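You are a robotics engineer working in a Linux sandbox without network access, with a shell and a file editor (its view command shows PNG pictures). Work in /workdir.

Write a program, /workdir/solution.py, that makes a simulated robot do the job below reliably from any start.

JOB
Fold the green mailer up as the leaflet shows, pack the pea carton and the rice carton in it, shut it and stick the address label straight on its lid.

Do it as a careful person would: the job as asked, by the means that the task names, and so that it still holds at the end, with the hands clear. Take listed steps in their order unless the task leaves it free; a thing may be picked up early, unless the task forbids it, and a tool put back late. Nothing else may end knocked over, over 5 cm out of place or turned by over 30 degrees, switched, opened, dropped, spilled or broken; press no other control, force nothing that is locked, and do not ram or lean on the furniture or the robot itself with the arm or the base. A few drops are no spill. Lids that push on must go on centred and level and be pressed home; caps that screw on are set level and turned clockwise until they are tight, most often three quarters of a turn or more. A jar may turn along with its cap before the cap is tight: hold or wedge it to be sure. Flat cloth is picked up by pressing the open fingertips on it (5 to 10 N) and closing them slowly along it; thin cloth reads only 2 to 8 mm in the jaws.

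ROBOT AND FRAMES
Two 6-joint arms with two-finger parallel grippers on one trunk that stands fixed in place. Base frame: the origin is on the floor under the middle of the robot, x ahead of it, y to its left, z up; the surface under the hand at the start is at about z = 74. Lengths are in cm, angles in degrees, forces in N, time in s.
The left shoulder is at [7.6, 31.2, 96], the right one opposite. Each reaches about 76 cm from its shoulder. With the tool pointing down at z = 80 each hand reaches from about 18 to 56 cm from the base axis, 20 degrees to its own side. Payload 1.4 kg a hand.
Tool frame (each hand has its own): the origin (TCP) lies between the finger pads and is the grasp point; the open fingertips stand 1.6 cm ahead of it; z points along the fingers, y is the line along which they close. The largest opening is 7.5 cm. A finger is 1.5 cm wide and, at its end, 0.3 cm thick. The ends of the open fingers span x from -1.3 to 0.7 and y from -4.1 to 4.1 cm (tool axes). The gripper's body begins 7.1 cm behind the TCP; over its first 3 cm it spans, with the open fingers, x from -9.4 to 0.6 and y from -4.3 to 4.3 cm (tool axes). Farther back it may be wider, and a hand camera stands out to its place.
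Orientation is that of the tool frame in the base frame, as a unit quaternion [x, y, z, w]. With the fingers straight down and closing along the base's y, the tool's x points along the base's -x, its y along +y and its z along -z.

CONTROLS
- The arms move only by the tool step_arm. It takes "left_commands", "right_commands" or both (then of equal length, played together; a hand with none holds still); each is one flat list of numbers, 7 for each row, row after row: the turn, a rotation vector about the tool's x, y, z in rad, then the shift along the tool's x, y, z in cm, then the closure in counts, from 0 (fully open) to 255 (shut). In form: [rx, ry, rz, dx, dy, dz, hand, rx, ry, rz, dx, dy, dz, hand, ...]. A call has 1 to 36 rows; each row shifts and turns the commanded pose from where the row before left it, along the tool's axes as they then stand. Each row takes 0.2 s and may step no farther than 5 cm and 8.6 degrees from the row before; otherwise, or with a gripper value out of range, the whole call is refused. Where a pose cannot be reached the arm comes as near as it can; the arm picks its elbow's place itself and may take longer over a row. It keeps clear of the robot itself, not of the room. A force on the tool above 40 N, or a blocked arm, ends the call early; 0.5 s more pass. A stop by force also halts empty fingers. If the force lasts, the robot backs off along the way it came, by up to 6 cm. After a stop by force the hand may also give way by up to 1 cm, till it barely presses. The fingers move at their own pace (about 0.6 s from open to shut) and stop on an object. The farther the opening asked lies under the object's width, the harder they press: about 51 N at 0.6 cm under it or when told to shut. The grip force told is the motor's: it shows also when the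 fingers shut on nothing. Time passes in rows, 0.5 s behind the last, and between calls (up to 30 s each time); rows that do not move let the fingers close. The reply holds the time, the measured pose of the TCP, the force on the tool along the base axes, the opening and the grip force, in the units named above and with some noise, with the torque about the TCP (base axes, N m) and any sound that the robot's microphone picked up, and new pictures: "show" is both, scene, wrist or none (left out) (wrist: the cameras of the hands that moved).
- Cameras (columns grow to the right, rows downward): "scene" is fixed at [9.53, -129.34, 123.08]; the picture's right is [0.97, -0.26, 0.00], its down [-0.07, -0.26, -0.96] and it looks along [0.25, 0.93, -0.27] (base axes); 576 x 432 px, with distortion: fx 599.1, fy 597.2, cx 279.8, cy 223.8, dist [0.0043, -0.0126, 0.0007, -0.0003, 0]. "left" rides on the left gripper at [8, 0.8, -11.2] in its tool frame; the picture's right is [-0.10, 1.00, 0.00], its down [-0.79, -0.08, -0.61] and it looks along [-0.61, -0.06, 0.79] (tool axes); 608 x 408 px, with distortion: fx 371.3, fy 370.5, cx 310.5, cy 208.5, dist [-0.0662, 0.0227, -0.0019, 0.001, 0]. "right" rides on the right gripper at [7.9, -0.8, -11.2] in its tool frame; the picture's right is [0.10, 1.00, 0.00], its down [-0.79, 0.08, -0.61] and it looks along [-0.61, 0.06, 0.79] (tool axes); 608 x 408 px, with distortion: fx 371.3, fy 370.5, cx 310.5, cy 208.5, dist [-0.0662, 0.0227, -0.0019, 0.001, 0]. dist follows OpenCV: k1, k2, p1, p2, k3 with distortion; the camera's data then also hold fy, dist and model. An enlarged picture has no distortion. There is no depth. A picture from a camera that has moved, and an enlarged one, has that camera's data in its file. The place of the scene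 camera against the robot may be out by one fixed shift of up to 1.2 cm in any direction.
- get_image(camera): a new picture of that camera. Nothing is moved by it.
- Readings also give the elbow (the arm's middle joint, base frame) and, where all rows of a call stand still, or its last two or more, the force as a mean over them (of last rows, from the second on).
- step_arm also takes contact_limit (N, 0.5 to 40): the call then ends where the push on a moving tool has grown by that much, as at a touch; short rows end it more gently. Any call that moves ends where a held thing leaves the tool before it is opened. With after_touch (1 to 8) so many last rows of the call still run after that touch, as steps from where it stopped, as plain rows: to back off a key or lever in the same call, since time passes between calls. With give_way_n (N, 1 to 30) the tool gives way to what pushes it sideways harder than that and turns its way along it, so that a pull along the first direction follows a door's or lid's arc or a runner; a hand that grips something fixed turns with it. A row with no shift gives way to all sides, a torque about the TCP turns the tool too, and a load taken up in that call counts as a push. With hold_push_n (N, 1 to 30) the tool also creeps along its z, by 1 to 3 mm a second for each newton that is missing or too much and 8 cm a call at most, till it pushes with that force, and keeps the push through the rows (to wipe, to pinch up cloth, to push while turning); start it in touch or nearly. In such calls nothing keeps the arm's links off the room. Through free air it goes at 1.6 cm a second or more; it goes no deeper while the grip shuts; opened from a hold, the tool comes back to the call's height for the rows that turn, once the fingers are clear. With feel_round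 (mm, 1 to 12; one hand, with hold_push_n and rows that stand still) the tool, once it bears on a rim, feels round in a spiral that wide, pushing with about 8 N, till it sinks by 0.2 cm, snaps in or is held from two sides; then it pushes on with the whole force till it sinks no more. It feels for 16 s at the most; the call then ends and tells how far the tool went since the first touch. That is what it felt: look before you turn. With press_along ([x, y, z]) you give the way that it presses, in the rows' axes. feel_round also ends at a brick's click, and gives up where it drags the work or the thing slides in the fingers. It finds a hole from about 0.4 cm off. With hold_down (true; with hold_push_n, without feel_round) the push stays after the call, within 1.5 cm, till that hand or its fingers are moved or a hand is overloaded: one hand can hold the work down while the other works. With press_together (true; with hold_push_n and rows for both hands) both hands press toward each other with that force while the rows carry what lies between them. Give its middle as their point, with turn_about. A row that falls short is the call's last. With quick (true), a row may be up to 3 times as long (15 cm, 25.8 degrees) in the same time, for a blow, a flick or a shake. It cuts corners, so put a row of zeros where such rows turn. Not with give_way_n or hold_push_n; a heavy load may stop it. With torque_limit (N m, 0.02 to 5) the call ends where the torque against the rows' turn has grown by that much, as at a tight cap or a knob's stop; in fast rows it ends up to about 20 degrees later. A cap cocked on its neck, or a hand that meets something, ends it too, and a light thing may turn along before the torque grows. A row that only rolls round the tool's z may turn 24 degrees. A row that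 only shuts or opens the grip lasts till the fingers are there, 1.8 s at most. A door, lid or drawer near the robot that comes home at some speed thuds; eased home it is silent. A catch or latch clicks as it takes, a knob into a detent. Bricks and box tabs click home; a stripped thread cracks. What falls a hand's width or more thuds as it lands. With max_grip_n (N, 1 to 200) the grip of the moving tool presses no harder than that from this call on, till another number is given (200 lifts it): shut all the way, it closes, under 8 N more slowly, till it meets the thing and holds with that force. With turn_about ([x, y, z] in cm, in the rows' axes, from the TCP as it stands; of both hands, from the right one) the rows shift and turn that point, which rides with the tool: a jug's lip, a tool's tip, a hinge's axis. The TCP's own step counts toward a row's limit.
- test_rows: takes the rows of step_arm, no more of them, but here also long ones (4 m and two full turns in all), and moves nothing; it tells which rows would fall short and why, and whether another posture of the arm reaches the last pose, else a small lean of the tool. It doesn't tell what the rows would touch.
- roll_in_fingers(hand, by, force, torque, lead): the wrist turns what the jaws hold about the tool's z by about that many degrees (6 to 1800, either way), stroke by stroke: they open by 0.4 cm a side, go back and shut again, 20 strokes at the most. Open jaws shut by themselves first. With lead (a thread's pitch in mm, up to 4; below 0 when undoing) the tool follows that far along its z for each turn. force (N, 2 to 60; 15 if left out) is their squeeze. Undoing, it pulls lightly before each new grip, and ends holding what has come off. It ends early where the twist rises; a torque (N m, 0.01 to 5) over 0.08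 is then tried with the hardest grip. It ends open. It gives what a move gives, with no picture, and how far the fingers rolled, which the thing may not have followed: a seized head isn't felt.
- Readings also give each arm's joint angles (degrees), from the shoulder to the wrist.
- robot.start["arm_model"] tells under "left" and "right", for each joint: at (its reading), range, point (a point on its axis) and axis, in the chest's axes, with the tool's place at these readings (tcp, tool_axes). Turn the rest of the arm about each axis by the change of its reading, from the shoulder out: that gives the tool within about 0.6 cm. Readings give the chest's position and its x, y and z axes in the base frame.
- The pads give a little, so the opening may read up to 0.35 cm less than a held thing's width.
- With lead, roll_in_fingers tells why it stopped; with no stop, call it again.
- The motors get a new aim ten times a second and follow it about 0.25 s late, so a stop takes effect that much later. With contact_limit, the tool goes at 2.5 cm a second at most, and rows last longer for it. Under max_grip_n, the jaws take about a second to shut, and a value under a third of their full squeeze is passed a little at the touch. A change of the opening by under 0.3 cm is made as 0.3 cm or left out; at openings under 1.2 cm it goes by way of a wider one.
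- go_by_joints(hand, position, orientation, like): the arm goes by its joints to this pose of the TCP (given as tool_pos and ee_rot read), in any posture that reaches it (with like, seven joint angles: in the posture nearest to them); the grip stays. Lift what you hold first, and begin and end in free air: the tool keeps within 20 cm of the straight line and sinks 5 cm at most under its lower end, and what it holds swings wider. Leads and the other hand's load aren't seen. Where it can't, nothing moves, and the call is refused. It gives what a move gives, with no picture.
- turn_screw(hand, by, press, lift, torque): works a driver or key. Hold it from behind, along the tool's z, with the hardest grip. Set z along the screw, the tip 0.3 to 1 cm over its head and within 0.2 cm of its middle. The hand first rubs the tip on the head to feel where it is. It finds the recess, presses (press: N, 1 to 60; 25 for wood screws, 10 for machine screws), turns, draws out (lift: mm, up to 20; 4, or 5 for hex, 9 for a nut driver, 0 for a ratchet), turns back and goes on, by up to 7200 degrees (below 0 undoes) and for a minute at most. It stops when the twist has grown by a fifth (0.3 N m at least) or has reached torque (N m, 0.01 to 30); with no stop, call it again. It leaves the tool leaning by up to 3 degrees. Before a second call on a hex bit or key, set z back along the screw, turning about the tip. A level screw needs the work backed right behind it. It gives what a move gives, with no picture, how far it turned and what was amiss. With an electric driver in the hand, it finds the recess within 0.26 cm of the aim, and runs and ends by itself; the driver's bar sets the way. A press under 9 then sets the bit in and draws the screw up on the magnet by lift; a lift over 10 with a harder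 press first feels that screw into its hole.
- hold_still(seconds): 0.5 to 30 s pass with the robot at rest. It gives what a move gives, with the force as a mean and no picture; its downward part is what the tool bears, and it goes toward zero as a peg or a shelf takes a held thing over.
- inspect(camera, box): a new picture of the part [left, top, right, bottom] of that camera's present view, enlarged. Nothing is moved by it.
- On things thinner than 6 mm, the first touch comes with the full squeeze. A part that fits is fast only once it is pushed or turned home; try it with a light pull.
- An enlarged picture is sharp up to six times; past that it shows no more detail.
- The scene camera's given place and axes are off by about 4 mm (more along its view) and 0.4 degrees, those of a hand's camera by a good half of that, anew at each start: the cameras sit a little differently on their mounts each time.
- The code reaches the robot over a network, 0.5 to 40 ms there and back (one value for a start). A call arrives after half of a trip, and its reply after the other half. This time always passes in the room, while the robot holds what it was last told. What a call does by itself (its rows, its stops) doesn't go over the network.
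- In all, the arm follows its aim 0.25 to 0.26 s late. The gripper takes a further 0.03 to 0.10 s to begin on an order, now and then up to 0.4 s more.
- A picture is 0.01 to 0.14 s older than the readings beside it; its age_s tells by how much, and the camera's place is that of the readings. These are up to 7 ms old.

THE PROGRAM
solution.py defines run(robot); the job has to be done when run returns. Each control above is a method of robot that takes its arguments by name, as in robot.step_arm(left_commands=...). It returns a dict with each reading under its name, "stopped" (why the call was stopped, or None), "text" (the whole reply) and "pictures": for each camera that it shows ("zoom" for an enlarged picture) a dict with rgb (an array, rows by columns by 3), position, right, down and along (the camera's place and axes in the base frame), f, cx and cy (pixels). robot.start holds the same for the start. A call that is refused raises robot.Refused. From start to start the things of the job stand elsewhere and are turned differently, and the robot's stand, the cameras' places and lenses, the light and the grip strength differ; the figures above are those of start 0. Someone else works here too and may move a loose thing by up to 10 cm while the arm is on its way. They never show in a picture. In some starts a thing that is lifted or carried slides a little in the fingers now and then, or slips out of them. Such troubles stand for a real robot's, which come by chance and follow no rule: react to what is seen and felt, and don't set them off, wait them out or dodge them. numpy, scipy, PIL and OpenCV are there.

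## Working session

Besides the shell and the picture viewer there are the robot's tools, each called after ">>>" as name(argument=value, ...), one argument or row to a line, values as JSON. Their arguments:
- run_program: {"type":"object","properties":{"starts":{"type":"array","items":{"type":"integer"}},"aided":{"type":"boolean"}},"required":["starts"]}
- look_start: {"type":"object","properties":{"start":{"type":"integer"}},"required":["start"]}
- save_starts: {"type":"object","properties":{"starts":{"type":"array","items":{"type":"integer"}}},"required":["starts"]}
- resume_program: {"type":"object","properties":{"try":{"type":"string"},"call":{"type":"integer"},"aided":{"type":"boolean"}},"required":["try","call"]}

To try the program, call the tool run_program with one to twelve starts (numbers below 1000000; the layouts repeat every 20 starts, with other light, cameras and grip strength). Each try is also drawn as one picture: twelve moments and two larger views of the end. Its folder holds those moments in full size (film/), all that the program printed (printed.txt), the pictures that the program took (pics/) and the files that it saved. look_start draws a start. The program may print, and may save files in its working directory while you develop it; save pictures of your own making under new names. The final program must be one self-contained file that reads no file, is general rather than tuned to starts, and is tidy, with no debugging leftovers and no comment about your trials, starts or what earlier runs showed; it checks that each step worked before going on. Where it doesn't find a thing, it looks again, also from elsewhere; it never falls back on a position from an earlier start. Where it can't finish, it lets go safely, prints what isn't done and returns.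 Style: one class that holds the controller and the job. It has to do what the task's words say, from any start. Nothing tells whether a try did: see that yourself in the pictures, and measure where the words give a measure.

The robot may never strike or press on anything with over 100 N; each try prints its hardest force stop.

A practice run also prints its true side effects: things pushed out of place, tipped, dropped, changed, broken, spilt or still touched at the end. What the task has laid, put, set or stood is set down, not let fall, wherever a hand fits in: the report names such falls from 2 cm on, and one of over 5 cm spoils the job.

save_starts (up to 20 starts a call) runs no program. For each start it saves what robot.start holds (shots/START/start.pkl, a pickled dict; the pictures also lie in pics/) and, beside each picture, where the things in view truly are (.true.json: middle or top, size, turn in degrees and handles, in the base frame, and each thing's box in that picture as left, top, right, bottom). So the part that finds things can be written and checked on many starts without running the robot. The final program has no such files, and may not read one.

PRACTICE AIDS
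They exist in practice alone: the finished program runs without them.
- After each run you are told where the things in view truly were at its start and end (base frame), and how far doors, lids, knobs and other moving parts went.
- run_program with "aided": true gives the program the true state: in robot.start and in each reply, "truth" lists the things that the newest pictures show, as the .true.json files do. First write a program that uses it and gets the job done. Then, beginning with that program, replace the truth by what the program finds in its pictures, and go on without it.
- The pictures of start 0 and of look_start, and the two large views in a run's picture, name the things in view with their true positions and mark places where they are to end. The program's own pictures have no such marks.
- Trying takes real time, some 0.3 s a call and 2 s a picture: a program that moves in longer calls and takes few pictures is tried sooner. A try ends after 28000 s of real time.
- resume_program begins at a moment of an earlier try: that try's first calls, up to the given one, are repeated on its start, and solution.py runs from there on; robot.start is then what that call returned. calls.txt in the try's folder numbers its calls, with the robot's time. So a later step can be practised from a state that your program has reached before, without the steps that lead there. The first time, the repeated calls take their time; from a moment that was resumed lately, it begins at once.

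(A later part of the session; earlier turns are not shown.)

```bash
cd /workdir; cat src/c_vis.py
```

```text
    # ------------------------------------------------------------------ vision

    def view(self, camera, picture=None):
        """A picture, undistorted and white-balanced as on the flat blank, with its calibrated camera."""
        if picture is None and camera == 'scene':
            picture = self.zoom(self.origin + self.axes @ vec(5, 0, 5), 31)
        elif picture is None:
            picture = self.robot.get_image(camera=camera)['pictures'][camera]
        lens = np.array([[picture['f'], 0, picture['cx']],
                         [0, picture.get('fy', picture['f']), picture['cy']], [0, 0, 1]], float)
        rgb = picture['rgb']
        if np.any(picture.get('dist', 0)):
            rgb = cv2.undistort(rgb, lens, vec(*picture['dist']))
        rgb = cv2.GaussianBlur(rgb.astype(np.float32), (0, 0), 0.9) + 4
        card = (rgb[..., 1] > 1.2 * rgb[..., 0]) & (rgb[..., 1] > 1.1 * rgb[..., 2])
        if self.edge is None and card.sum() > 4000:
            gain = CARD_COLOUR / np.median(rgb[card], axis=0)
            self.gain[camera] = gain / gain.mean()
        red, green, blue = np.moveaxis(rgb * self.gain[camera].astype(np.float32), -1, 0)
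        warmth, light = (red - blue) / (red + blue), (red + green + blue) / 3
        wood = warmth > 0.18
        view = dict(camera=camera, lens=lens, warmth=warmth, greenness=(green - red) / (green + red),
                    blueness=(blue - green) / (blue + green), maps={}, pale=0.155,
                    light=light / np.median(light[wood] if wood.sum() > 4000 else light))
        return dict(view, **self.camera_pose(camera, picture))

    def zoom(self, point, radius):
        """An enlarged picture of the scene camera's view round a point."""
        scene, way = self.scene, point - self.scene['position']
        scale = scene['f'] / max(way @ scene['along'], 30)
        height, width = scene['rgb'].shape[:2]
        half = vec(1, height / width) * min(radius * scale, width / 2)
        middle = vec(scene['cx'], scene['cy']) + scale * vec(way @ scene['right'], way @ scene['down'])
        middle = np.clip(middle, half, vec(width, height) - half)
        box = [int(value) for value in (*(middle - half), *(middle + half))]
        return self.robot.inspect(camera='scene', box=box)['pictures']['zoom']

    def camera_pose(self, camera, picture):
        """The camera's true pose, and how a shift and a turn of it depend on the calibration."""
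        place = vec(*picture['position'])
        axes = Rotation.from_matrix(np.array([picture['right'], picture['down'], picture['along']]).T).as_matrix()
        slot, jacobian = SLOT[camera], np.zeros((6, len(SPREAD)))
        if camera == 'scene':
            error = self.calibration[slot:slot + 6]
            jacobian[:, slot:slot + 6] = np.eye(6)
            place = place + error[:3]
            return dict(place=place, axes=spin(error[3:]) @ axes, pivot=place, jacobian=jacobian,
                        noise=np.repeat([0.05, 0.02], 3))
        (read_place, read_axes), (tcp, tool) = self.read_pose(camera), self.pose(camera)
        mount = self.calibration[slot + 6:slot + 12]
        place = tcp + tool @ (read_axes.T @ (place - read_place) + mount[:3])
        jacobian[:, slot:slot + 6] = self.slopes(camera, self.read_joints(camera))
        jacobian[:3, slot:slot + 6] -= self.slopes(camera, HOME)[:3]
        jacobian[:3, slot + 12:slot + 15] = np.eye(3)
        jacobian[:3, slot + 6:slot + 9] = jacobian[3:, slot + 9:slot + 12] = tool
        jacobian[:3, slot + 9:slot + 12] = np.radians(np.cross(tool.T, tcp - place)).T
        return dict(place=place, axes=tool @ spin(mount[3:]) @ read_axes.T @ axes, pivot=tcp, jacobian=jacobian,
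                    noise=np.repeat([0.1, 0.25], 3))

    @staticmethod
    def colours(view, kind):
        """Maps of a view: above 0 on the thing's colour; and 1 on it, -1 beside it, 0 where it may be hidden."""
        if kind not in view['maps']:
            warmth, light, greenness = view['warmth'], view['light'], view['greenness']
            if kind == 'mailer':
                inside = np.minimum(greenness - 0.04, -2 * view['blueness'] - 0.04)
            elif kind == 'rice':
                inside = np.minimum(warmth - 0.35, greenness + 0.14)
            elif kind == 'pea':
                inside = np.min([view['pale'] - warmth, warmth, (light - 0.8) / 4, 0.05 - greenness], axis=0)
            else:
                inside = np.minimum(0.09 - warmth, (light - 1.1) / 6)
            if kind != 'mailer':
                inside = cv2.morphologyEx(cv2.medianBlur(inside, 3), cv2.MORPH_CLOSE, np.ones((13, 13), np.uint8))
            clear = (warmth > view['pale'] + 0.01) | (light > 0.95) | (kind == 'label')
            if kind != 'mailer':
                clear |= greenness > 0.1
            view['maps'][kind] = inside, np.where(inside > 0, 1, -1.0 * clear).astype(np.float32)
        return view['maps'][kind]

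    @staticmethod
    def project(view, points, error=np.zeros(6)):
        """Pixels of points, for the camera shifted and turned about its pivot by error."""
        turned = spin(error[3:])
        place = view['pivot'] + error[:3] + turned @ (view['place'] - view['pivot'])
        seen = (points - place) @ (turned @ view['axes'] @ view['lens'].T)
        return np.clip(seen[..., :2] / np.maximum(seen[..., 2:], 1e-3), -3000, 3000)

    @staticmethod
    def sample(image, pixels, outside=0.0):
        pixels = pixels.astype(np.float32)
        return cv2.remap(image, pixels[..., 0], pixels[..., 1], cv2.INTER_LINEAR,
                         borderMode=cv2.BORDER_CONSTANT, borderValue=outside)

    @staticmethod
    def faces(kind, state):
        """The flat faces of a thing as (axes, origin, face)."""
        axes = rz(state['yaw']) @ ry(state.get('pitch', 0)) @ rx(state.get('roll', 0))
        origin = vec(state['x'], state['y'], TABLE + state['z'])
        if kind == 'label':
            return [(axes, origin, LABEL_FACE), (axes @ ry(state.get('bend', 0)), origin, LABEL_END)]
        if kind != 'mailer':
            return [(axes @ turned, origin + axes @ offset, flat) for turned, offset, flat in CARTON_FACES]
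        placed = {None: (axes, origin)}
        for name, (parent, point, axis, _) in PANELS.items():
            axes, origin = placed[parent]
            folded = turn(axis, state.get(name, 0))
            placed[name] = axes @ folded, origin + axes @ (point - folded @ point)
        return [(*placed[name], panel[3]) for name, panel in PANELS.items()]

    def silhouette(self, view, faces, error=np.zeros(6)):
        mask = np.zeros(view['light'].shape, np.uint8)
        for axes, origin, (corners, _, _) in faces:
            pixels = self.project(view, corners @ axes.T + origin, error)
            cv2.fillPoly(mask, [(8 * pixels).astype(np.int32)], 1, shift=3)
        return mask

    def cover(self, views, kind, state):
        """Areas in cm2 of the thing (of a carton, its top) that have its colour, and that clearly have not."""
        faces, areas = self.faces(kind, state)[:1 if kind in ('pea', 'rice') else None], np.zeros(2)
        middle = vec(self.mailer['x'], self.mailer['y'], TABLE) if kind == 'mailer' else faces[0][1]
        for view in views:
            evidence = self.colours(view, kind)[1][self.silhouette(view, faces) > 0]
            scale = np.linalg.norm(middle - view['place']) / view['lens'][0, 0]
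            areas += scale ** 2 * vec((evidence > 0).sum(), (evidence < 0).sum())
        return areas

    def locate(self, views, state, span, swing):
        """Try the mailer at all places within span and all turns within swing; give the best."""
        faces, centre = self.faces('mailer', state), vec(state['x'], state['y'], 0)
        points = np.vstack([(0.8 * flat[1] + 0.2 * flat[0].mean(0)) @ axes.T + origin for axes, origin, flat in faces])
        points = points[::1 + len(points) // 160] - centre
        steps = np.arange(-span, span + 0.1, 1.5)
        shifts = np.array([(x, y, 0) for x in steps for y in steps])
        best = []
        for angle in np.arange(-swing, swing + 0.1, 6):
            tried = (points @ rz(angle).T + centre)[None] + shifts[:, None]
            score = -0.003 * np.linalg.norm(shifts, axis=1)
            for view in views:
                score += self.sample(self.colours(view, 'mailer')[1], self.project(view, tried)).mean(1)
            x, y, _ = centre + shifts[score.argmax()]
            best.append(dict(state, x=x, y=y, yaw=state['yaw'] + angle))
        return max(best, key=lambda tried: self.cover(views, 'mailer', tried) @ (1, -1))

    def patches(self, view, kind, z):
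        """Small patches of a carton's or the label's colour on the table, as states; the largest first."""
        xs = np.arange(self.edge + 2, self.edge + 42, 0.25)
        ys = np.arange(-70, -12, 0.25) if kind == 'label' else np.arange(5, 68, 0.25)
        grid = np.stack([*np.meshgrid(xs, ys), np.full((len(ys), len(xs)), TABLE + z + 0.7 * (kind != 'label'))], -1)
        evidence = self.sample(self.colours(view, kind)[1], self.project(view, grid))
        solid = cv2.morphologyEx(np.uint8(evidence > 0), cv2.MORPH_OPEN, np.ones((5, 5)))
        count, parts = cv2.connectedComponents(solid)
        patches = []
        for part in (np.uint8(parts == index) for index in range(1, count)):
            ring = evidence[cv2.dilate(part, np.ones((13, 13))) > cv2.dilate(part, np.ones((5, 5)))]
            if 8 < part.sum() / 16 < 130 and part.sum() == part[1:-1, 1:-1].sum() and (ring < 0).mean() > 0.4:
                centre, size, yaw = cv2.minAreaRect(np.float32(grid[part > 0][:, :2]))
                yaw = (yaw + 45) % 90 - 45 if kind == 'label' else yaw + 90 * (size[1] > size[0])
                x, y, _ = vec(*centre, 0) - rz(yaw) @ vec(1.55 * (kind == 'label'), 0, 0)
                patches.append((int(part.sum()), dict(x=x, y=y, z=z, yaw=yaw)))
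        return [state for _, state in sorted(patches, key=lambda patch: -patch[0])]

    def edge_offsets(self, view, kind, faces, error, reach):
        """For each rim point on the outline: how far out, in cm, the picture shows the thing's edge."""
        sides = [np.sign((view['place'] - origin) @ axes[:, 2]) for axes, origin, _ in faces]
        skin = 0.15 * (kind == 'mailer')

        def rim(placed):
            return np.vstack([flat[1] @ axes.T + origin + skin * side * axes[:, 2]
                              for (axes, origin, flat), side in zip(placed, sides)])

        points = rim(faces)
        pixels = self.project(view, points, error)
        along = np.vstack([side * flat[2] @ axes.T for (axes, _, flat), side in zip(faces, sides)])
        along = self.project(view, points + 0.05 * along, error) - pixels
        normals = along[:, ::-1] * (-1, 1) / (np.linalg.norm(along, axis=1, keepdims=True) + 1e-9)
        scale = view['lens'][0, 0] / np.linalg.norm(points - view['place'], axis=1)

        def outward(image, distances, outside=0.0):
            return self.sample(image, pixels[:, None] + normals[:, None] * distances[..., None], outside)

        mask = self.silhouette(view, faces, error).astype(np.float32)
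        on_outline = (outward(mask, 1.5 + scale[:, None] * vec(0.15, 0.45), 1.0) < 0.3).all(1)
        inside, evidence = self.colours(view, kind)
        distances = np.maximum(reach * scale, 5)[:, None] * np.linspace(-1, 1, 41)
        margin = np.maximum(0.2 * scale, 2.5)[:, None]
        level = outward(inside, distances)
        edge = ((level[:, :-1] > 0) & (level[:, 1:] <= 0) & (outward(evidence, distances - margin)[:, :-1] > 0.9)
                & (outward(evidence, distances + margin)[:, 1:] < -0.9))
        each, nearest = np.arange(len(points)), np.where(edge, np.abs(distances[:, :-1]), 1e9).argmin(1)
        share = level[each, nearest] / (level[each, nearest] - level[each, nearest + 1] + 1e-9)
        offsets = (distances[each, nearest] + share * (distances[:, 1] - distances[:, 0])) / scale
        seen = on_outline & edge[each, nearest]

        def moved(placed, camera_error):
            return (((self.project(view, rim(placed), camera_error) - pixels) * normals).sum(1) / scale)[seen]

        return offsets[seen], moved

    def fit(self, views, kind, state, free, learn=False):
        """Fit the thing's outline to the views. free: the numbers of its state that may change -> their spread.

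        Gives the new state, the spread that is left in those numbers and how many rim points agree.
        With learn, what the views tell about the cameras and the arms goes into the calibration.
        """
        names, count = list(free), len(free)
        jacobian = np.vstack([view['jacobian'] for view in views])
        cameras = jacobian @ self.covariance @ jacobian.T + np.diag(np.hstack([view['noise'] for view in views]) ** 2)
        prior = np.diag(np.r_[1 / vec(*free.values()) ** 2, np.zeros(len(cameras))])
        prior[count:, count:] = np.linalg.inv(cameras)
        start = np.r_[[state.get(name, 0) for name in names], np.zeros(len(cameras))]
        values, nudge = start.copy(), 0.05
        for reach in (5, 5, 4, 3) * learn + (2.5, 2, 1.5, 1, 0.7, 0.5, 0.4, 0.4):
            state = dict(state, **dict(zip(names, values)))
            faces = self.faces(kind, state)
            nudged = [self.faces(kind, dict(state, **{name: state[name] + nudge})) for name in names]
            normal, gradient, agreeing = prior.copy(), prior @ (start - values), 0
            for index, view in enumerate(views):
                slot = slice(count + 6 * index, count + 6 * index + 6)
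                offsets, moved = self.edge_offsets(view, kind, faces, values[slot], reach)
                slopes = np.zeros((len(values), len(offsets)))
                slopes[:count] = [moved(placed, values[slot]) / nudge for placed in nudged]
                slopes[slot] = [moved(faces, values[slot] + nudge * unit) / nudge for unit in np.eye(6)]
                weights = 1 / (1 + (offsets / (0.3 * reach)) ** 2) / (0.1 + 0.3 * reach) ** 2
                normal += (slopes * weights) @ slopes.T
                gradient += slopes @ (weights * offsets)
                agreeing += (np.abs(offsets) < 0.2).sum()
            values = values + np.linalg.solve(normal, gradient)
        left = np.linalg.inv(normal)
        if learn and agreeing > 120:
            gain = self.covariance @ jacobian.T @ prior[count:, count:]
            self.calibration = self.calibration + gain @ values[count:]
            self.covariance = self.covariance - gain @ (cameras - left[count:, count:]) @ gain.T
        return dict(state, **dict(zip(names, values))), dict(zip(names, np.sqrt(np.diag(left)))), agreeing

    def see_mailer(self, views, angles, span=12, swing=30, learn=False):
        """Update the mailer's pose, and the creases in angles (name -> least and greatest angle)."""
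        if self.mailer.get('right inner', 0) > 60:
            contents = [(rz(self.mailer['yaw']), vec(self.mailer['x'], self.mailer['y'], TABLE + z), CONTENTS_FACE)
                        for z in (0.3, 3.1, LID_TOP)]
            for view in views:
                evidence = self.colours(view, 'mailer')[1]
                evidence[(self.silhouette(view, contents) > 0) & (evidence < 0)] = 0

        def score(state):
            return self.cover(views, 'mailer', state) @ (1, -1)

        guesses = [dict(self.mailer, base=0)]
        if 5 < self.mailer.get('back', 0) < 60:
            guesses.append(dict(self.mailer, base=self.mailer['back']))
        moved = max((self.locate(views, guess, span, swing) for guess in guesses), key=score)
        state = max(guesses, key=score)
        if np.hypot(moved['x'] - state['x'], moved['y'] - state['y']) > 2 or abs(moved['yaw'] - state['yaw']) > 7:
            state = max(state, moved, key=score)
        for name in 2 * list(angles):
            tried = np.r_[state.get(name, 0), np.arange(angles[name][0], angles[name][1] + 1, 10)]
            state[name] = max(tried, key=lambda angle: score(dict(state, **{name: angle}))
                              - 0.04 * abs(angle - self.mailer.get(name, 0)))
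        free = dict(x=5, y=5, yaw=10, **dict.fromkeys([*angles, *['base', 'back'] * bool(state['base'])], 10))
        state, _, agreeing = self.fit(views, 'mailer', state, free, learn)
        green, missing = self.cover(views, 'mailer', state)
        if agreeing <= 120 if learn else agreeing < 40 or missing > 0.4 * green:
            return False
        self.mailer = dict(state, yaw=(state['yaw'] + 180) % 360 - 180)
        self.set_frame(self.mailer)
        return True

    def look(self, **expected):
        """Park the hands and measure the mailer, with the creases that the present step may have changed.

        Where it isn't seen, look again from higher up. A blank that has rocked back is tipped down again.
        Gives the views.
        """
        self.mailer.update(expected)
        self.park()
        for higher in (None, via((-8, -16, 26), lean(0, 0, 20), 7.5), via((2, -22, 28), lean(10, 0, 60), 7.5), None):
            if higher:
                self.both([higher, dict(higher, rows=3)])
            views = [self.view(camera) for camera in SLOT]
            if not self.see_mailer(views, self.loose, *((21, 60) if higher else ())):
                continue
            if self.mailer['base'] < 5:
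                return views
            pressing = lean(10, 20, 80)
            self.move(right=[via((1.5, -18.5, 9), pressing), via((1.5, -18.5, 0.3), pressing, rows=12),
                             via((1.5, -18.5, 0.3), pressing, rows=3, force=(0, 0, -3)),
                             via((1.5, -18.5, 3), pressing, rows=4)])
            self.park()
        raise RuntimeError('the mailer is not to be seen')

    def glance(self):
        """Measure the mailer from where the hands are; keep its last pose if it is hidden."""
        self.see_mailer([self.view(self.work), self.view('scene')], {}, 3, 6)

    def see_thing(self, views, kind, guess, least=18):
        """A carton or the label near the guess, if at least so many points of its rim show; else None."""
        for view in views if kind == 'pea' else ():
            # Glare pales the wood, so the limit is set halfway between the carton and what lies round it.
            mask = self.silhouette(view, self.faces(kind, guess))
            ring = cv2.dilate(mask, np.ones((41, 41))) > mask
            if mask.any() and ring.any():
                middle = (np.median(view['warmth'][mask > 0]) + np.median(view['warmth'][ring])) / 2
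                view.update(pale=np.clip(middle, 0.1, 0.155), maps={})
        state, doubt, agreeing = self.fit(views, kind, guess, dict(x=3, y=3, yaw=15, z=0.1))
        coloured, missing = self.cover(views, kind, state)
        sure = agreeing >= least and max(doubt['x'], doubt['y']) < 0.5
        return state if sure and coloured > 20 and missing < 0.25 * coloured else None

    def look_down_at(self, hand, x, y, z):
        """A view from this hand of a place on the table. The arm keeps away from the table's ends."""
        choices = []
        for yaw in range(0, 91, 30):
            self.set_frame(dict(x=x, y=y, yaw=yaw if hand == 'left' else -yaw))
            for back in (4.5, 9, 15):
                point = self.in_base(hand, via((-back, 0, 19.5 + z), lean(1.2 * (back - 4.5)), 7.5))
                miss, joints = self.shortfall(hand, point)
                choices.append((miss + 0.005 * yaw + 0.1 * back + max(0, 0.9 - joints[2]) * 3
                                + 0.3 * max(0, abs(point['place'][1]) - 42), point))
        point = min(choices, key=lambda choice: choice[0])[1]
        self.move(**{hand: [point, dict(point, rows=4)]})
        return self.view(hand)

    def find(self, kind):
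        """Look for a carton or the label: where it was last seen, then all over its side of the table."""
        hand, side, z = ('right', -1, FEEDER_TOP) if kind == 'label' else ('left', 1, 0.9 + CARTON[2] / 2)
        places = [(self.edge + ahead, side * y) for ahead, y in ((15, 38), (27, 34), (7, 36), (18, 50), (20, 20))]
        places[:0] = [(self.found[name]['x'], self.found[name]['y']) for name in (kind, 'pea' * (kind == 'rice'))
                      if name in self.found]
        for x, y in places:
            for _ in range(2):
                view = self.look_down_at(hand, x, y, z)
                patches = self.patches(view, kind, z)
                for patch in patches:
                    state = self.see_thing([view], kind, patch, 28)
                    if state:
                        self.found[kind] = state
                        return state
                if not patches:
                    break
                x, y = patches[0]['x'], np.clip(patches[0]['y'], -56, 52)
        raise RuntimeError(f'the {kind} is not to be seen')

    def find_table_edge(self, views):
        """The x of the table's front edge, where the warm wood ends."""
        xs = np.arange(12, 44, 0.25)
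        grid = np.array([[(x, y, TABLE) for y in np.arange(-36, 37, 1.5)] for x in xs])
        steps = []
        for view in views:
            pixels = self.project(view, grid)
            warmth = self.sample(view['warmth'], pixels, np.nan)
            card = self.sample(view['greenness'], pixels) > 0
            gripper = (self.sample(view['light'], pixels) < 0.8) & (warmth < 0.15) & (pixels[..., 1] > 150)
            warmth[card | gripper] = np.nan
            steps.append(np.clip(warmth[6:] - warmth[:-6], -0.1, 0.1))
        steps = np.hstack(steps)
        score = np.nansum(steps, 1) / (np.isfinite(steps).sum(1) + 20)
        if score.max() < 0.025:
            return xs[0]
        return float(np.median(xs[3:-3][score > 0.8 * score.max()]))
```

```bash
cd /workdir; cat src/d_fold.py
```

```text
    # ------------------------------------------------------------------ getting ready

    def survey(self):
        """Calibrate arms and cameras on the flat blank, and find the table's edge and the other things."""
        views = [self.view(camera, self.robot.start['pictures'][camera]) for camera in SLOT]
        self.mailer = self.locate(views, self.mailer, 24, 180)
        self.resync()
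        seen = 0
        for point, axes in (((-6, -16, 21), lean(0, 0, 0)), ((1, -17, 17), lean(28, 12, -50)),
                            ((-3, -17, 14), lean(8, 20, -10)), ((-2, -16, 15), lean(22, 0, 50)),
                            ((1, -19, 13), lean(0, 22, 95)), ((-7, -19, 21), lean(0, 0, 90))):
            self.set_frame(dict(x=np.clip(self.mailer['x'], 38, 44), y=np.clip(self.mailer['y'], -8, 8), yaw=0))
            self.both([via(point, axes, 7.5), via(point, axes, 7.5, rows=2)])
            views = [self.view(camera) for camera in SLOT]
            seen += self.see_mailer(views, {}, learn=True) or self.see_mailer(views, {}, 24, 180, learn=True)
        if seen < 3:
            raise RuntimeError('the blank is not to be seen')
        self.edge = self.find_table_edge([self.view(hand) for hand in HANDS])
        for kind in ('pea', 'rice', 'label'):
            self.find(kind)

    def work_place(self):
        """Where the blank has to lie: in reach, between the two boards, with room for a finger in front."""
        pea, rice, label = (self.found[kind] for kind in ('pea', 'rice', 'label'))

        def half_width(yaw):
            return (BOARD[0] * abs(sind(yaw)) + BOARD[1] * abs(cosd(yaw))) / 2

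        row = np.degrees(np.arctan2(pea['y'] - rice['y'], pea['x'] - rice['x']))
        left = (pea['y'] + rice['y']) / 2 - half_width(row) - 24
        right = label['y'] + 10.15 * sind(label['yaw']) + half_width(label['yaw']) + 24
        y = np.clip(0, right, left) if right < left else (right + left) / 2
        return max(38.5, self.edge + (14.7 if self.edge < 28.6 else 9)), y

    def drag(self, x, y, push=13.0):
        """Press on both ends of the blank and slide it to (x, y), square to the robot."""
        start, yaw = vec(self.mailer['x'], self.mailer['y'], TABLE), self.mailer['yaw']
        end_yaw = yaw - np.clip(1.08 * yaw, -65, 65)
        self.set_frame(dict(x=0, y=0, yaw=0))
        begin, shift, axes = {}, {}, {}
        for hand, side in zip(HANDS, (1, -1)):
            spot = vec(side * np.clip(yaw / 6, -3.5, 3.5), side * 18.3, 0.3)
            begin[hand] = start + rz(yaw) @ spot
            shift[hand] = vec(x, y, TABLE) + rz(end_yaw) @ spot - begin[hand]
            tilt = vec(3 - np.clip(3 * (29 - begin[hand][0]), 0, 18), 4)
            for point in (begin[hand], begin[hand] + shift[hand]):
                way = (self.local(hand, point) - self.local(hand, self.chain[hand]['points'][0]))[:2]
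                tilt += way / np.linalg.norm(way) * np.clip(2.2 * (np.linalg.norm(way) - 47), 0, 45) / 2
            axes[hand] = lean(*tilt, 90)

        def at(hand, point, up=0.0, rows=1, force=(0, 0, 0)):
            return via(self.local(hand, point) + (0, 0, up), axes[hand], rows=rows,
                       force=self.local(hand, self.origin + force))

        def tips():
            return {hand: vec(*self.local(hand, self.origin + self.tip(hand))[:2], TABLE + 0.3) for hand in HANDS}

        down = vec(0, 0, -push)
        self.move(**{hand: [at(hand, begin[hand], 15), at(hand, begin[hand], 2)] for hand in HANDS})
        self.move(**{hand: [at(hand, begin[hand], rows=3), at(hand, begin[hand], rows=4, force=down)]
                     for hand in HANDS})
        goal = {hand: tip + shift[hand] for hand, tip in tips().items()}
        friction = dict.fromkeys(HANDS, 0.5)
        for _ in range(45):
            now = tips()
            middle, span, wanted = sum(now.values()) / 2, now['left'] - now['right'], goal['left'] - goal['right']
            angle = np.arctan2(np.cross(span, wanted)[2], span @ wanted)
            way = {hand: sum(goal.values()) / 2 - middle + angle * np.cross((0, 0, 1), now[hand] - middle)
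                   for hand in HANDS}
            length = {hand: np.linalg.norm(way[hand]) + 1e-6 for hand in HANDS}
            far = max(length.values())
            if far < 0.9:
                break
            part = min(1, 2 / far)
            self.move(**{hand: [at(hand, now[hand] + part * way[hand], rows=3, force=down + friction[hand] * push
                                   * way[hand] / max(length[hand], far / 2))] for hand in HANDS})
            for hand, tip in tips().items():
                missing = 0.6 * part * length[hand] + 0.2 - (tip - now[hand]) @ way[hand] / length[hand]
                friction[hand] = np.clip(friction[hand] + 0.06 * missing, 0.3, 0.9)
        self.move(**{hand: [at(hand, tip, rows=3, force=down), at(hand, tip, rows=2), at(hand, tip, 4, rows=2),
                            at(hand, tip, 14)] for hand, tip in tips().items()})
        self.mailer.update(x=x, y=y, yaw=end_yaw)

    def place_blank(self, attempt):
        x, y = self.work_place()
        self.loose = {}

        def placed(slack):
            return (abs(self.mailer['x'] - x) < slack and abs(self.mailer['y'] - y) < 1.5 * slack
                    and abs(self.mailer['yaw']) < 3 * slack)

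        self.look()
        if not placed(1.1):
            self.drag(x, y)
            self.look()
        return placed(1.2 + 0.3 * attempt)

    def keep_placed(self):
        """Slide the blank back where it has strayed far. Its sides must still lie flat."""
        x, y = self.work_place()
        if (not x - 2.5 < self.mailer['x'] < max(x, 41) + 2.2 or abs(self.mailer['y'] - y) > 4
                or abs(self.mailer['yaw']) > 7):
            self.drag(x, y)
            self.look()

    # ------------------------------------------------------------------ front and back wall

    def lift_front_edge(self, arc):
        """With the back wall held down, push on the blank's front edge and lift it by friction."""
        def push(angle, force, lift):
            return force * vec(cosd(angle), 0.25, -sind(angle)) + lift * vec(sind(angle), 0, cosd(angle))

        for forward, inward, force in ((3, 0, 6), (3, -4, 7), (0, 0, 8), (4, 4, 7), (6, -2, 6), (-2, -7, 8)):
            def raised(angle, rows):
                return via(arc(angle), lean(forward - 0.5 * angle, inward, 90), 7, 1, rows, push(angle, force, 2))

            axes = lean(forward, inward, 90)
            self.move([via(arc(0) + (-1.55, 0, 1.2), axes, 7, 1), via(arc(0) - (1.15, 0, 0), axes, 7, 1, 3, (0, 0, -3)),
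                       via(arc(0), axes, 7, 1, 4, (force + 2, 0.25 * force, -3)),
                       via(arc(0), axes, 7, 1, 2, (force, 0.25 * force, -1))])
            start = self.tip()[0]
            holds = start < -10.2
            for angles, rows, limit in (((4, 9, 14), 4, 1.6), ((21, 27, 33), 3, 4.2)):
                if holds:
                    self.move([raised(angle, rows) for angle in angles])
                    holds = self.tip()[0] - start < limit
            if holds:
                self.move([via(arc(22), lean(-7, inward, 90), 7, 1, 2, push(20, 3, 0)),
                           via(arc(13), lean(0, inward, 90), 7, 1, 2), via(arc(12, 19.5), lean(10, inward, 90), 7, 1, 2)])
                return True
            self.move([via(self.tip() + (0, 0, 1), axes, 7, 1), via(arc(0) + (-1.55, 0, 4), axes, 7, 1)])
            self.glance()
        return False

    def raise_front(self, attempt):
        """Tip the base up about the back crease, pinch the front wall and fold it as the base comes down."""
        self.loose = {'back': (0, 50), 'front': (0, 90)}
        if self.mailer.get('front', 0) > 40:
            return True
        self.keep_placed()
        self.use('right' if self.mailer['y'] > 1 else 'left')
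        overhangs = self.mailer['x'] - self.edge < 11.5
        # The blank is drawn back while its lid rises, so that the flap clears whatever stands behind it.
        pull = np.clip(self.mailer['x'] - self.edge - 14.7, 0, 4.5)

        def arc(angle, radius=17.6, v=-5.7):
            return vec(6.15 - radius * cosd(angle), v, radius * sind(angle))

        def scoop(angle, depth, width=6.0, rows=2):
            point = arc(angle, v=-6.5) + depth * vec(cosd(angle + 8), 0, -sind(angle + 8)) - (0.1, 0, 0.1)
            return via(point, lean(np.interp(angle, (10, 35, 76), (25, 34, 6)), 45, 90), width, 1, rows,
                       (2 * sind(angle), 0, 2 * cosd(angle)))

        def wall(base, angle, push, width=0.0, rows=2, back=0.0):
            axes = lean(90 - angle, 45, 90)
            point = arc(base, 12.3, -6.5) + vec(-2.7 * cosd(angle), 0, 0.15 + 2.7 * sind(angle)) - back * axes[:, 2]
            point[0] -= pull * np.interp(base, (0, 28, 47, 48), (0, 1, 1, 0))
            return via(point, axes, width, rows=rows, force=(0, 0, -push))

        holding = lean(2 + 2 * max(0, self.mailer['x'] - 41), 32, 70)
        self.move([via((-13, -10.5, 12), lean(3, 0, 90), 7, 1), via((-13, -5.7, 2.5), lean(3, 0, 90), 7, 1)],
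                  [via((10.3, -12.5, 14), holding), via((10.3, -4.5, 7), holding)])
        self.press(self.other, (10.3, -4.5, 0.3), holding, 17, 5)
        if not overhangs and self.mailer.get('back', 0) < 20 and not self.lift_front_edge(arc):
            self.retreat()
            return False
        z, axes = -0.9 if overhangs else 0.9, lean(25, 45, 90)
        self.move([via((-12.7, -7.5, 7), lean(15, 30, 90), 6, 1), via((-12.7, -6.5, z), axes, 6, 1),
                   via((-10.2, -6.5, z), axes, 6, 1, 3)]
                  + [scoop(*step) for step in ((15, 1.8), (25, 2.2), (36, 2.6), (48, 2.7), (62, 2.7))])
        self.move([scoop(62, 2.7, 0, 5), scoop(62, 2.7, 0), scoop(76, 2.7, 0, 4)])
        if self.width() > 0.1:
            self.wait(8)
            self.move([wall(60, 72, 0), wall(48, 60, 0)])
            self.move(other=self.rise(self.other, 7) + [ASIDE])
            self.move([wall(*step) for step in ((46, 60, 1), (38, 60, 3), (28, 65, 4), (17, 70, 4), (7, 75, 4),
                                                (0, 80, 5), (0, 90, 5), (0, 100, 4), (0, 112, 4), (0, 100, 3), (0, 80, 1))]
                      + [wall(0, 75, 1, 4, 4), wall(0, 75, 0, 4, back=8)])
            self.mailer.update(front=62, back=36)
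        else:
            self.retreat()
        self.look()
        return self.mailer['front'] > 40

    def feel_height(self, hand, point, axes):
        """Touch the base at a point; give how much higher than the card the fingertip then reads."""
        self.press(hand, point, axes, 9)
        return self.tip(hand)[2] - point[2]

    def flatten(self, hand, sign, v, angle, top, axes, height, beside=lambda angle: {}):
        """Push the front (sign -1) or back (+1) wall over the base, from angle until it is folded by top."""
        force, before = 5.0, angle - 12
        for _ in range(20):
            point = vec(sign * (6.15 + 4.3 * cosd(angle) + 0.3 * sind(angle)), v,
                        0.15 + 4.3 * sind(angle) - 0.25 * cosd(angle) + height)
            way = min(before + (18 if sign > 0 else 4), 162)
            self.move(**{hand: [via(point, axes, rows=3, force=force * vec(-sign * sind(way), 0, cosd(way)))]},
                      **beside(angle))
            u, _, z = self.tip(hand) * (-sign, 1, 1) + (6.15, 0, -height - 0.15)
            reached = 180 - np.degrees(np.arctan2(z, u) - np.arcsin(0.36 / max(np.hypot(z, u), 0.4)))
            if reached > top - 1 or np.hypot(z, u) < 2.5:
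                break
            force = min(force + np.clip(0.3 * (before + 7 - reached), 0, 1.5), 20)
            angle, before = min(reached + 11, top), reached

    def fold_front(self, attempt):
        """Fold the front wall far past upright, so that it springs back to upright."""
        def axes(angle):
            return lean(np.interp(angle, (35, 70, 140), (16, 22, 15)), 36, 90)

        def push(angle, force, radius=4.3):
            point = vec(-6.15 - radius * cosd(angle) - 0.4 * sind(angle), -3.5,
                        0.15 + radius * sind(angle) - 0.2 * cosd(angle) + height * np.clip((angle - 90) / 40, 0, 1))
            return via(point, axes(angle), rows=2, force=force * vec(sind(angle), 0, cosd(angle)))

        ears = [hand + ' front ear' for hand in HANDS]
        self.loose = {'front': (40, 120), 'back': (0, 50), **dict.fromkeys(ears, (-60, 0))}
        self.keep_placed()
        holding = lean(4, 36, 80)
        self.move([via((-2.2, -8, 11), axes(150))], [via((3, -12.5, 14), holding)])
        self.press(self.other, (3, -4.5, 0.3), holding, 15)
        height = self.feel_height(self.work, vec(-2.2, -3.5, 0.3), axes(150))
        self.move([via((-2.2, -3.5, 1), axes(150), rows=2), via((-3, -3.5, 8), axes(120)), push(60, 0, 9),
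                   push(35, 0, 7), push(40, 0)])
        self.move([push(60, 0.5), push(75, 2), push(90, 3.5)],
                  [via((3, -4.5, 0.3), holding, force=(-back, 0, -15)) for back in (1, 2, 3)])
        self.flatten(self.work, -1, -3.5, 102, 150 + 3 * attempt, axes(150), height)
        self.wait(10)
        self.move([push(140, 4), push(120, 2), push(100, 0.5), push(80, 0), push(80, 0, 10)])
        self.move(other=self.rise(self.other))
        self.look(front=90, **dict.fromkeys(ears, -35))
        return self.mailer['front'] > 80

    def fold_back(self, attempt):
        """Pinch a lid wing, swing the lid forward with it and fold the back wall far past upright."""
        self.use('left')
        self.loose = {'back': (20, 110), 'front': (60, 110), 'left back ear': (-60, 0), 'right back ear': (-60, 0),
                      'left wing': (0, 30)}
        self.keep_placed()
        start = min(self.mailer['back'] + 2, 88)
        radius, outward, inward = 12.5, 0.0, np.interp(self.mailer['x'], (40, 43), (70, 80))

        def wing(angle, width=0.0, ahead=0.0, down=0.0, out=0.0, over=0.0, rows=2):
            along, normal = vec(cosd(angle), 0, sind(angle)), vec(-sind(angle), 0, cosd(angle))
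            bent = turn(along, -np.interp(angle, (40, 60, 85, 110, 148), (42, 25, 3, 0, -12)))
            point = vec(6.15, outward - 9.3 - out, 0.15) + radius * along + bent @ vec(0, -1.3, 0) + over * normal
            return via(point, bent @ lean(angle - 90, inward, 90), width, rows=rows, force=ahead * normal - down * along)

        holding, pressing = lean(14, 28, 80), lean(5, 28, 90)
        self.move([wing(start, 7.5, out=9, over=9), wing(start, 7.5, out=6, over=-0.8)], [via((-0.5, -8, 14), holding)])
        height = self.feel_height(self.other, vec(2.4, -5, 0.3), pressing)
        self.move(other=[via((2.4, -5, 0.3), pressing, rows=2), via((2.4, -5, 2), pressing)])
        self.press(self.other, (-0.5, -4, 0.3), holding, 12, 3)
        self.move([wing(start, 7.5, over=-0.8, rows=4), wing(start + 3, rows=5), wing(start + 3, rows=3)])
        if self.width() > 0.1:
            self.move([wing(angle, 0, np.interp(angle, (42, 65), (0, 2.3)), 2, rows=3)
                       for angle in (50, 60, 70, 80, 88) if angle > start + 3] + [wing(88, 0, 2.3, 7)])
            radius, outward = self.tip()[2] - 0.15, self.tip()[1] + 10.6
            self.move([wing(88, 0, 2.3, 8)])
            self.move(other=self.rise(self.other, 6) + [via((-3.5, -20, 13), holding), via((-3.5, -28, 18), holding)])
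            self.move([wing(angle, 0, 2.6, np.interp(angle, (90, 120, 147), (8, 7, 4)), rows=2 + (angle > 120))
                       for angle in (100, 110, 120, 128, 135, 142)])
            self.move(other=[via(point, pressing) for point in ((2.5, -14, 15), (2.5, -5, 8), (2.8, -5, 4.2))])
            self.flatten(self.other, 1, -5, 145, 156 + 3 * attempt, pressing, height,
                         lambda angle: {self.work: [wing(max(angle, 142), 0, 2, 3, rows=3)]})
            self.wait(10)
            self.move([wing(142, 0, 2.7, 4, rows=3)], [via((2.8, -5, 3.5), pressing, rows=3)]
                      + [via(point, pressing) for point in ((2.5, -5, 8), (2.5, -16, 15), (-2, -26, 18))])
            self.move([wing(angle, 0, force, 3, rows=4) for angle, force in ((135, 1.8), (120, 1.2), (105, 0.6), (92, 0))]
                      + [wing(92, 6, rows=4), wing(92, 6, out=8)])
            self.mailer.update({'back': 90, 'left back ear': -30, 'right back ear': -30})
        else:
            self.retreat()
        self.look()
        return self.mailer['back'] > 80

    # ------------------------------------------------------------------ ears and side walls

    def hold_base(self, force, work):
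        """The other hand holds the base down while the working hand starts on its way."""
        holding = lean(14, 28, 80)
        self.move(work, [via((-2.5, -17, 15), holding), via((-0.5, -8, 14), holding)])
        self.press(self.other, (-0.5, -4.2, 0.3), holding, force)

    def fold_ears(self, hand, attempt):
        """Sweep both ears of one side far in, so that they spring back to square."""
        self.use(hand)
        ears, top = [hand + ' front ear', hand + ' back ear'], 150 + 4 * attempt
        self.loose = {**dict.fromkeys(ears, (-40, 110)), 'back': (60, 100), 'front': (60, 100)}
        self.keep_placed()

        def axes(sign, angle):
            if sign > 0:
                return lean(*[np.interp(angle, (35, 70, 100, 140), values)
                              for values in ((17, 26, 36, 40), (48, 48, 36, 32), (0, -20, -52, -72))])
            return lean(*[np.interp(angle, (0, 70, 120, 150), values)
                          for values in ((12, 24, 12, -4), (18, 30, 32, 30), (-76, -70, -76, -78))])

        def ear(sign, angle, z=None, force=1.2, radius=None):
            # On the back ear the finger sinks as it goes, so that its friction keeps the back wall upright.
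            z = z or np.interp(angle, (20, 150), (3.1 if sign > 0 else 1.6, 1.6))
            radius = radius or np.interp(angle, (0, 120), (3.2, 4.5))
            point = (sign * (6.4 - radius * sind(angle) + 0.9 * cosd(angle)),
                     -10 - radius * cosd(angle) - 0.9 * sind(angle), z)
            return via(point, axes(sign, angle), rows=2, force=force * vec(-sign * cosd(angle), sind(angle), 0))

        self.hold_base(13, [via((-3, -19, 14), lean(14, 35, 40)), via((6, -24, 12), axes(1, 0))])
        self.move([via((12.3, -19, 8), axes(1, 0)), via((12.3, -12.7, 3.1), axes(1, 0))]
                  + [ear(1, angle) for angle in np.linspace(0, top, 8)])
        self.wait(8)
        self.move([ear(1, 120, 1.6, 0), ear(1, 95, 1.6, 0), ear(1, 70, 3, 0), ear(1, 60, 8, 0, 8)]
                  + [via(point, axes(-1, 0)) for point in ((-9, -19, 9), (-12.3, -13, 7), (-12.3, -12.7, 1.6))]
                  + [ear(-1, angle) for angle in np.linspace(0, top, 8)])
        self.wait(8)
        self.move([ear(-1, 120, force=0), ear(-1, 100, 2.5, 0), ear(-1, 80, 5, 0, 4), ear(-1, 70, 10, 0, 7)])
        self.move(self.rise(self.work), self.rise(self.other))
        self.look(**dict.fromkeys(ears, 85))
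        return all(self.mailer[name] > 45 for name in ears)

    def raise_side(self):
        """Lift a side's edge by friction, pinch its inner wall and pull the outer wall up with it."""
        def along(angle):
            return vec(0, -cosd(angle), sind(angle))

        def normal(angle):
            return vec(0, sind(angle), cosd(angle))

        def at(outer, inner, radius):
            return vec(-1, -10.3, 0.15) + 5.5 * along(outer) + radius * along(outer + inner)

        def pinch(outer, inner, width=0.0, radius=2.9, rows=2, finger=0, force=0.0):
            return via(at(outer, inner, radius), rx(90 - outer - inner) @ lean(31), width, finger, rows,
                       force * normal(outer))

        creased = False
        for inward, forward, force in ((8, 15, 7), (4, 10, 7), (11, 14, 8), (1, 6, 8), (7, 19, 9), (-2, 10, 9)):
            def axes(angle):
                return rx(inward - 0.14 * angle) @ lean(np.interp(angle, (0, 70), (forward, 31)))

            def lifted(angle, rows):
                return via(at(min(angle / 4, 5), angle, 5.7) - (0, 0, 0.15), axes(angle), 5, -1, rows,
                           3 * normal(angle) - force * along(angle))

            self.move([via(point, axes(0), 5, -1, rows, push) for point, rows, push in (
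                ((-1, -23, 7), 1, (0, 0, 0)), ((-1, -22.9, 1.5), 1, (0, 0, 0)), ((-1, -22.6, 0), 3, (0, 0, -5)),
                ((-1, -21.5, 0), 4, (0, force + 1, -5.5)), ((-1, -21.5, 0), 3, (0, force, -1)))])
            if creased or self.tip()[1] < -20:
                self.move([lifted(angle, 3) for angle in (8, 18, 30)])
            if not creased:
                # A first, short lift leaves the edge off the table, where the next one meets it with the whole pad.
                creased = bool(self.tip()[1] < -19 and self.tip()[2] > 2)
                self.move([lifted(30, 5)] * creased + [via(self.tip() + (0, -creased, 1), axes(20), 5, -1, 2),
                                                       via((-1, -23.5, 5), axes(0), 5, -1)])
                if not creased:
                    self.glance()
                continue
            self.move([lifted(angle, 2) for angle in (45, 60, 75, 82)]
                      + [via(at(0, 70, 5.9), axes(70), 5, -1, 2, -2 * along(70)),
                         via(at(0, 45, 7.2), rx(5) @ lean(28), 5, -1, 2), via(at(0, 20, 6.5), rx(25) @ lean(25), 5, -1),
                         via(at(0, 20, 3.4), rx(30) @ lean(28), 5, -1, 3)])
            self.move([pinch(0, 58, rows=5, finger=-1), pinch(0, 60, rows=3)])
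            if self.width() > 0.1:
                self.move([pinch(*step, force=2) for step in ((12, 58), (25, 52), (45, 42), (65, 30), (86, 15))])
                self.wait(2)
                self.move([pinch(70, 15), pinch(58, 20, 4, rows=4), pinch(58, 20, 4, 8)])
                return True
            self.move([pinch(0, 60, 5, 8)])
            self.glance()
        return False

    def square_front(self):
        """Nudge the front wall in until it stands upright."""
        pushing = lean(25, 15, 90)
        self.move([via(point, pushing) for point in ((-6, -16, 13), (-9, -7, 9), (-8.7, -5, 3.2))]
                  + [via((-6.8, -5, 3.2), pushing, rows=3), via((-6.5, -5, 3.2), pushing, rows=4, force=(4.5, 0, -0.5)),
                     via((-6.5, -5, 3.2), pushing, rows=3, force=(4.5, 0, -0.5)),
                     via((-8.7, -5, 3.2), pushing, rows=3), via((-9, -8, 9), pushing)])

    def square_back(self):
        """Stand the back wall upright by the lid's wing, and bend that wing out of the side's way."""
        pinching = lean(-2, 62, 90)
        bending, wing = rz(24) @ pinching, 6.3 + 12.3 * cosd(min(self.mailer['back'], 90))
        self.move([via((-2, -19, 14), lean(10, 45, 90), 6), via((wing, -16, 14), pinching, 6.5),
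                   via((wing, -10.4, 12.3), pinching, 6.5), via((6, -10.4, 12.3), pinching, 0.9, rows=5),
                   via((6.2, -10.6, 12.3), bending, 0.5, rows=4), via((6.2, -10.6, 12.3), bending, 0.5, rows=4),
                   via((6.4, -10.6, 12.3), bending, 5, rows=3), via((7.5, -17, 15), rz(10) @ pinching, 5),
                   via((0, -22, 15), lean(8, 25, 40), 5)])

    def roll_side(self):
        """One finger stands the outer wall up, the other rolls the inner wall over and down against it.

        The wall's top has two creases. The inner fingertip works close to them and slips away from them,
        since only then does the outer crease give way, which has to be bent well for the tabs to go home.
        """
        def inner(v, z, inward, width, force=0.0):
            return via((-1, v, z), rx(inward) @ lean(30), width, 1, 2, (0, force, 0))

        def outer(angle, inward, width, radius, force, down=0.0, rows=3):
            point = vec(-1, -10.3, 0) + rx(-angle) @ vec(0, -radius, -0.3)
            return via(point, rx(inward) @ lean(30), width, -1, rows, (0, force, -down))

        self.heard = ''
        self.move([inner(-19.5, 12, 25, 2), inner(-19.3, 7.2, 35, 2), inner(-14.5, 7.2, 48, 4, 1),
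                   inner(-11.5, 7.2, 52, 6, 2), outer(42, 54, 6, 3.7, 2, rows=2), outer(62, 56, 5.6, 3.9, 2.5, rows=2),
                   outer(78, 58, 4.6, 4.3, 3, rows=2), outer(90, 58, 3.8, 4.6, 4)])
        self.move([outer(90, *step) for step in ((58, 2.3, 4.6, 6, 2), (45, 2.0, 4.6, 7, 8), (30, 1.9, 4.6, 7, 13),
                                                 (12, 2.2, 4.5, 6, 13), (0, 2.6, 3.7, 3, 8))])
        if self.tip()[2] < 4.4:
            self.move([via((-1, -10, 3.7), lean(30), rows=rows) for rows in (4, 3)])
        return 0.5 < self.width() < 1.6

    def slide_box(self):
        """Set the box square by its pinched wall. The right side is rolled with room left beside the feeder."""
        label, y = self.found['label'], self.work_place()[1]
        if self.work == 'left':
            y = max(y, label['y'] + 11.25 * max(sind(label['yaw']), 0) + 6 + 28.5)
        waiting = via((-2.5, -17, 15), lean(14, 28, 80))
        self.move(other=self.rise(self.other, 10) + [waiting])
        self.mailer.update(x=max(np.clip(self.mailer['x'], 40, 42), self.edge + 9), y=y, yaw=0.0)
        self.set_frame(self.mailer)
        self.move([via((-1, -10, 3.7), lean(30), rows=8)], [waiting])

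    def lock_side(self):
        """Tilt the shut jaws on the rolled wall: that shears its inner layer down until the tabs click home."""
        def tilted(angle, width=0.0, rows=3, push=0.0):
            return via(vec(-1, -10.45, 5.6) + rx(-angle) @ vec(0, 0.45, -1.9), rx(-angle) @ lean(30), width, rows=rows,
                       force=push * vec(0, -0.6, -1))

        for angle in (26, 30, 32):
            if 'click' in self.heard:
                break
            self.move([tilted(0, rows=4), tilted(12, push=3), tilted(angle, rows=6, push=7), tilted(angle, push=7)])
            self.move([tilted(angle - 3, 2.5, 1, 5), tilted(angle - 10, 2.5), tilted(0, 2.5)])
        return 'click' in self.heard

    def is_locked(self):
        """Whether the side looks more like a locked one than like any that has sprung back."""
        views = self.look()
        states = [dict(self.mailer, **dict(zip(self.loose, angles)))
                  for angles in ((90, 85, 95), (52, 35, 71), (60, 34, 79), (52, 50, 20), (3, 30, 10))]
        best = max(states, key=lambda state: self.cover(views, 'mailer', state) @ (1, -1))
        if best is states[0] or self.mailer[self.work + ' wall'] > 70:
            self.mailer = best
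        return best is states[0]

    def fold_side(self, hand, attempt):
        self.use(hand)
        wall, top, inner = (hand + name for name in (' wall', ' top', ' inner'))
        self.loose = {wall: (0, 90), top: (0, 90), inner: (0, 100)}
        if self.mailer.get(wall, 0) > 70 and self.is_locked():
            return True
        if self.mailer.get(wall, 0) < 25 and self.mailer.get(self.other + ' wall', 0) < 25:
            self.keep_placed()
        self.hold_base(16, [via((-4, -19, 15), lean(14, 20, 75))])
        if self.mailer.get(self.other + ' inner', 0) < 80:
            self.square_front()
        self.square_back()
        latched = False
        if self.mailer.get(wall, 0) > 25 or self.raise_side():
            if self.roll_side():
                self.slide_box()
                latched = self.lock_side()
            self.move([via((-1, -10.6, z), lean(30), 7, rows=4) for z in (4, 10)])
            self.mailer.update({wall: 90, top: 83, inner: 96} if latched else {wall: 52, top: 40, inner: 60})
        self.move(self.rise(self.work), self.rise(self.other))
        if latched:
            self.mailer.update({'front': 90, 'back': 90, hand + ' front ear': 90, hand + ' back ear': 90})
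        return self.is_locked()
```

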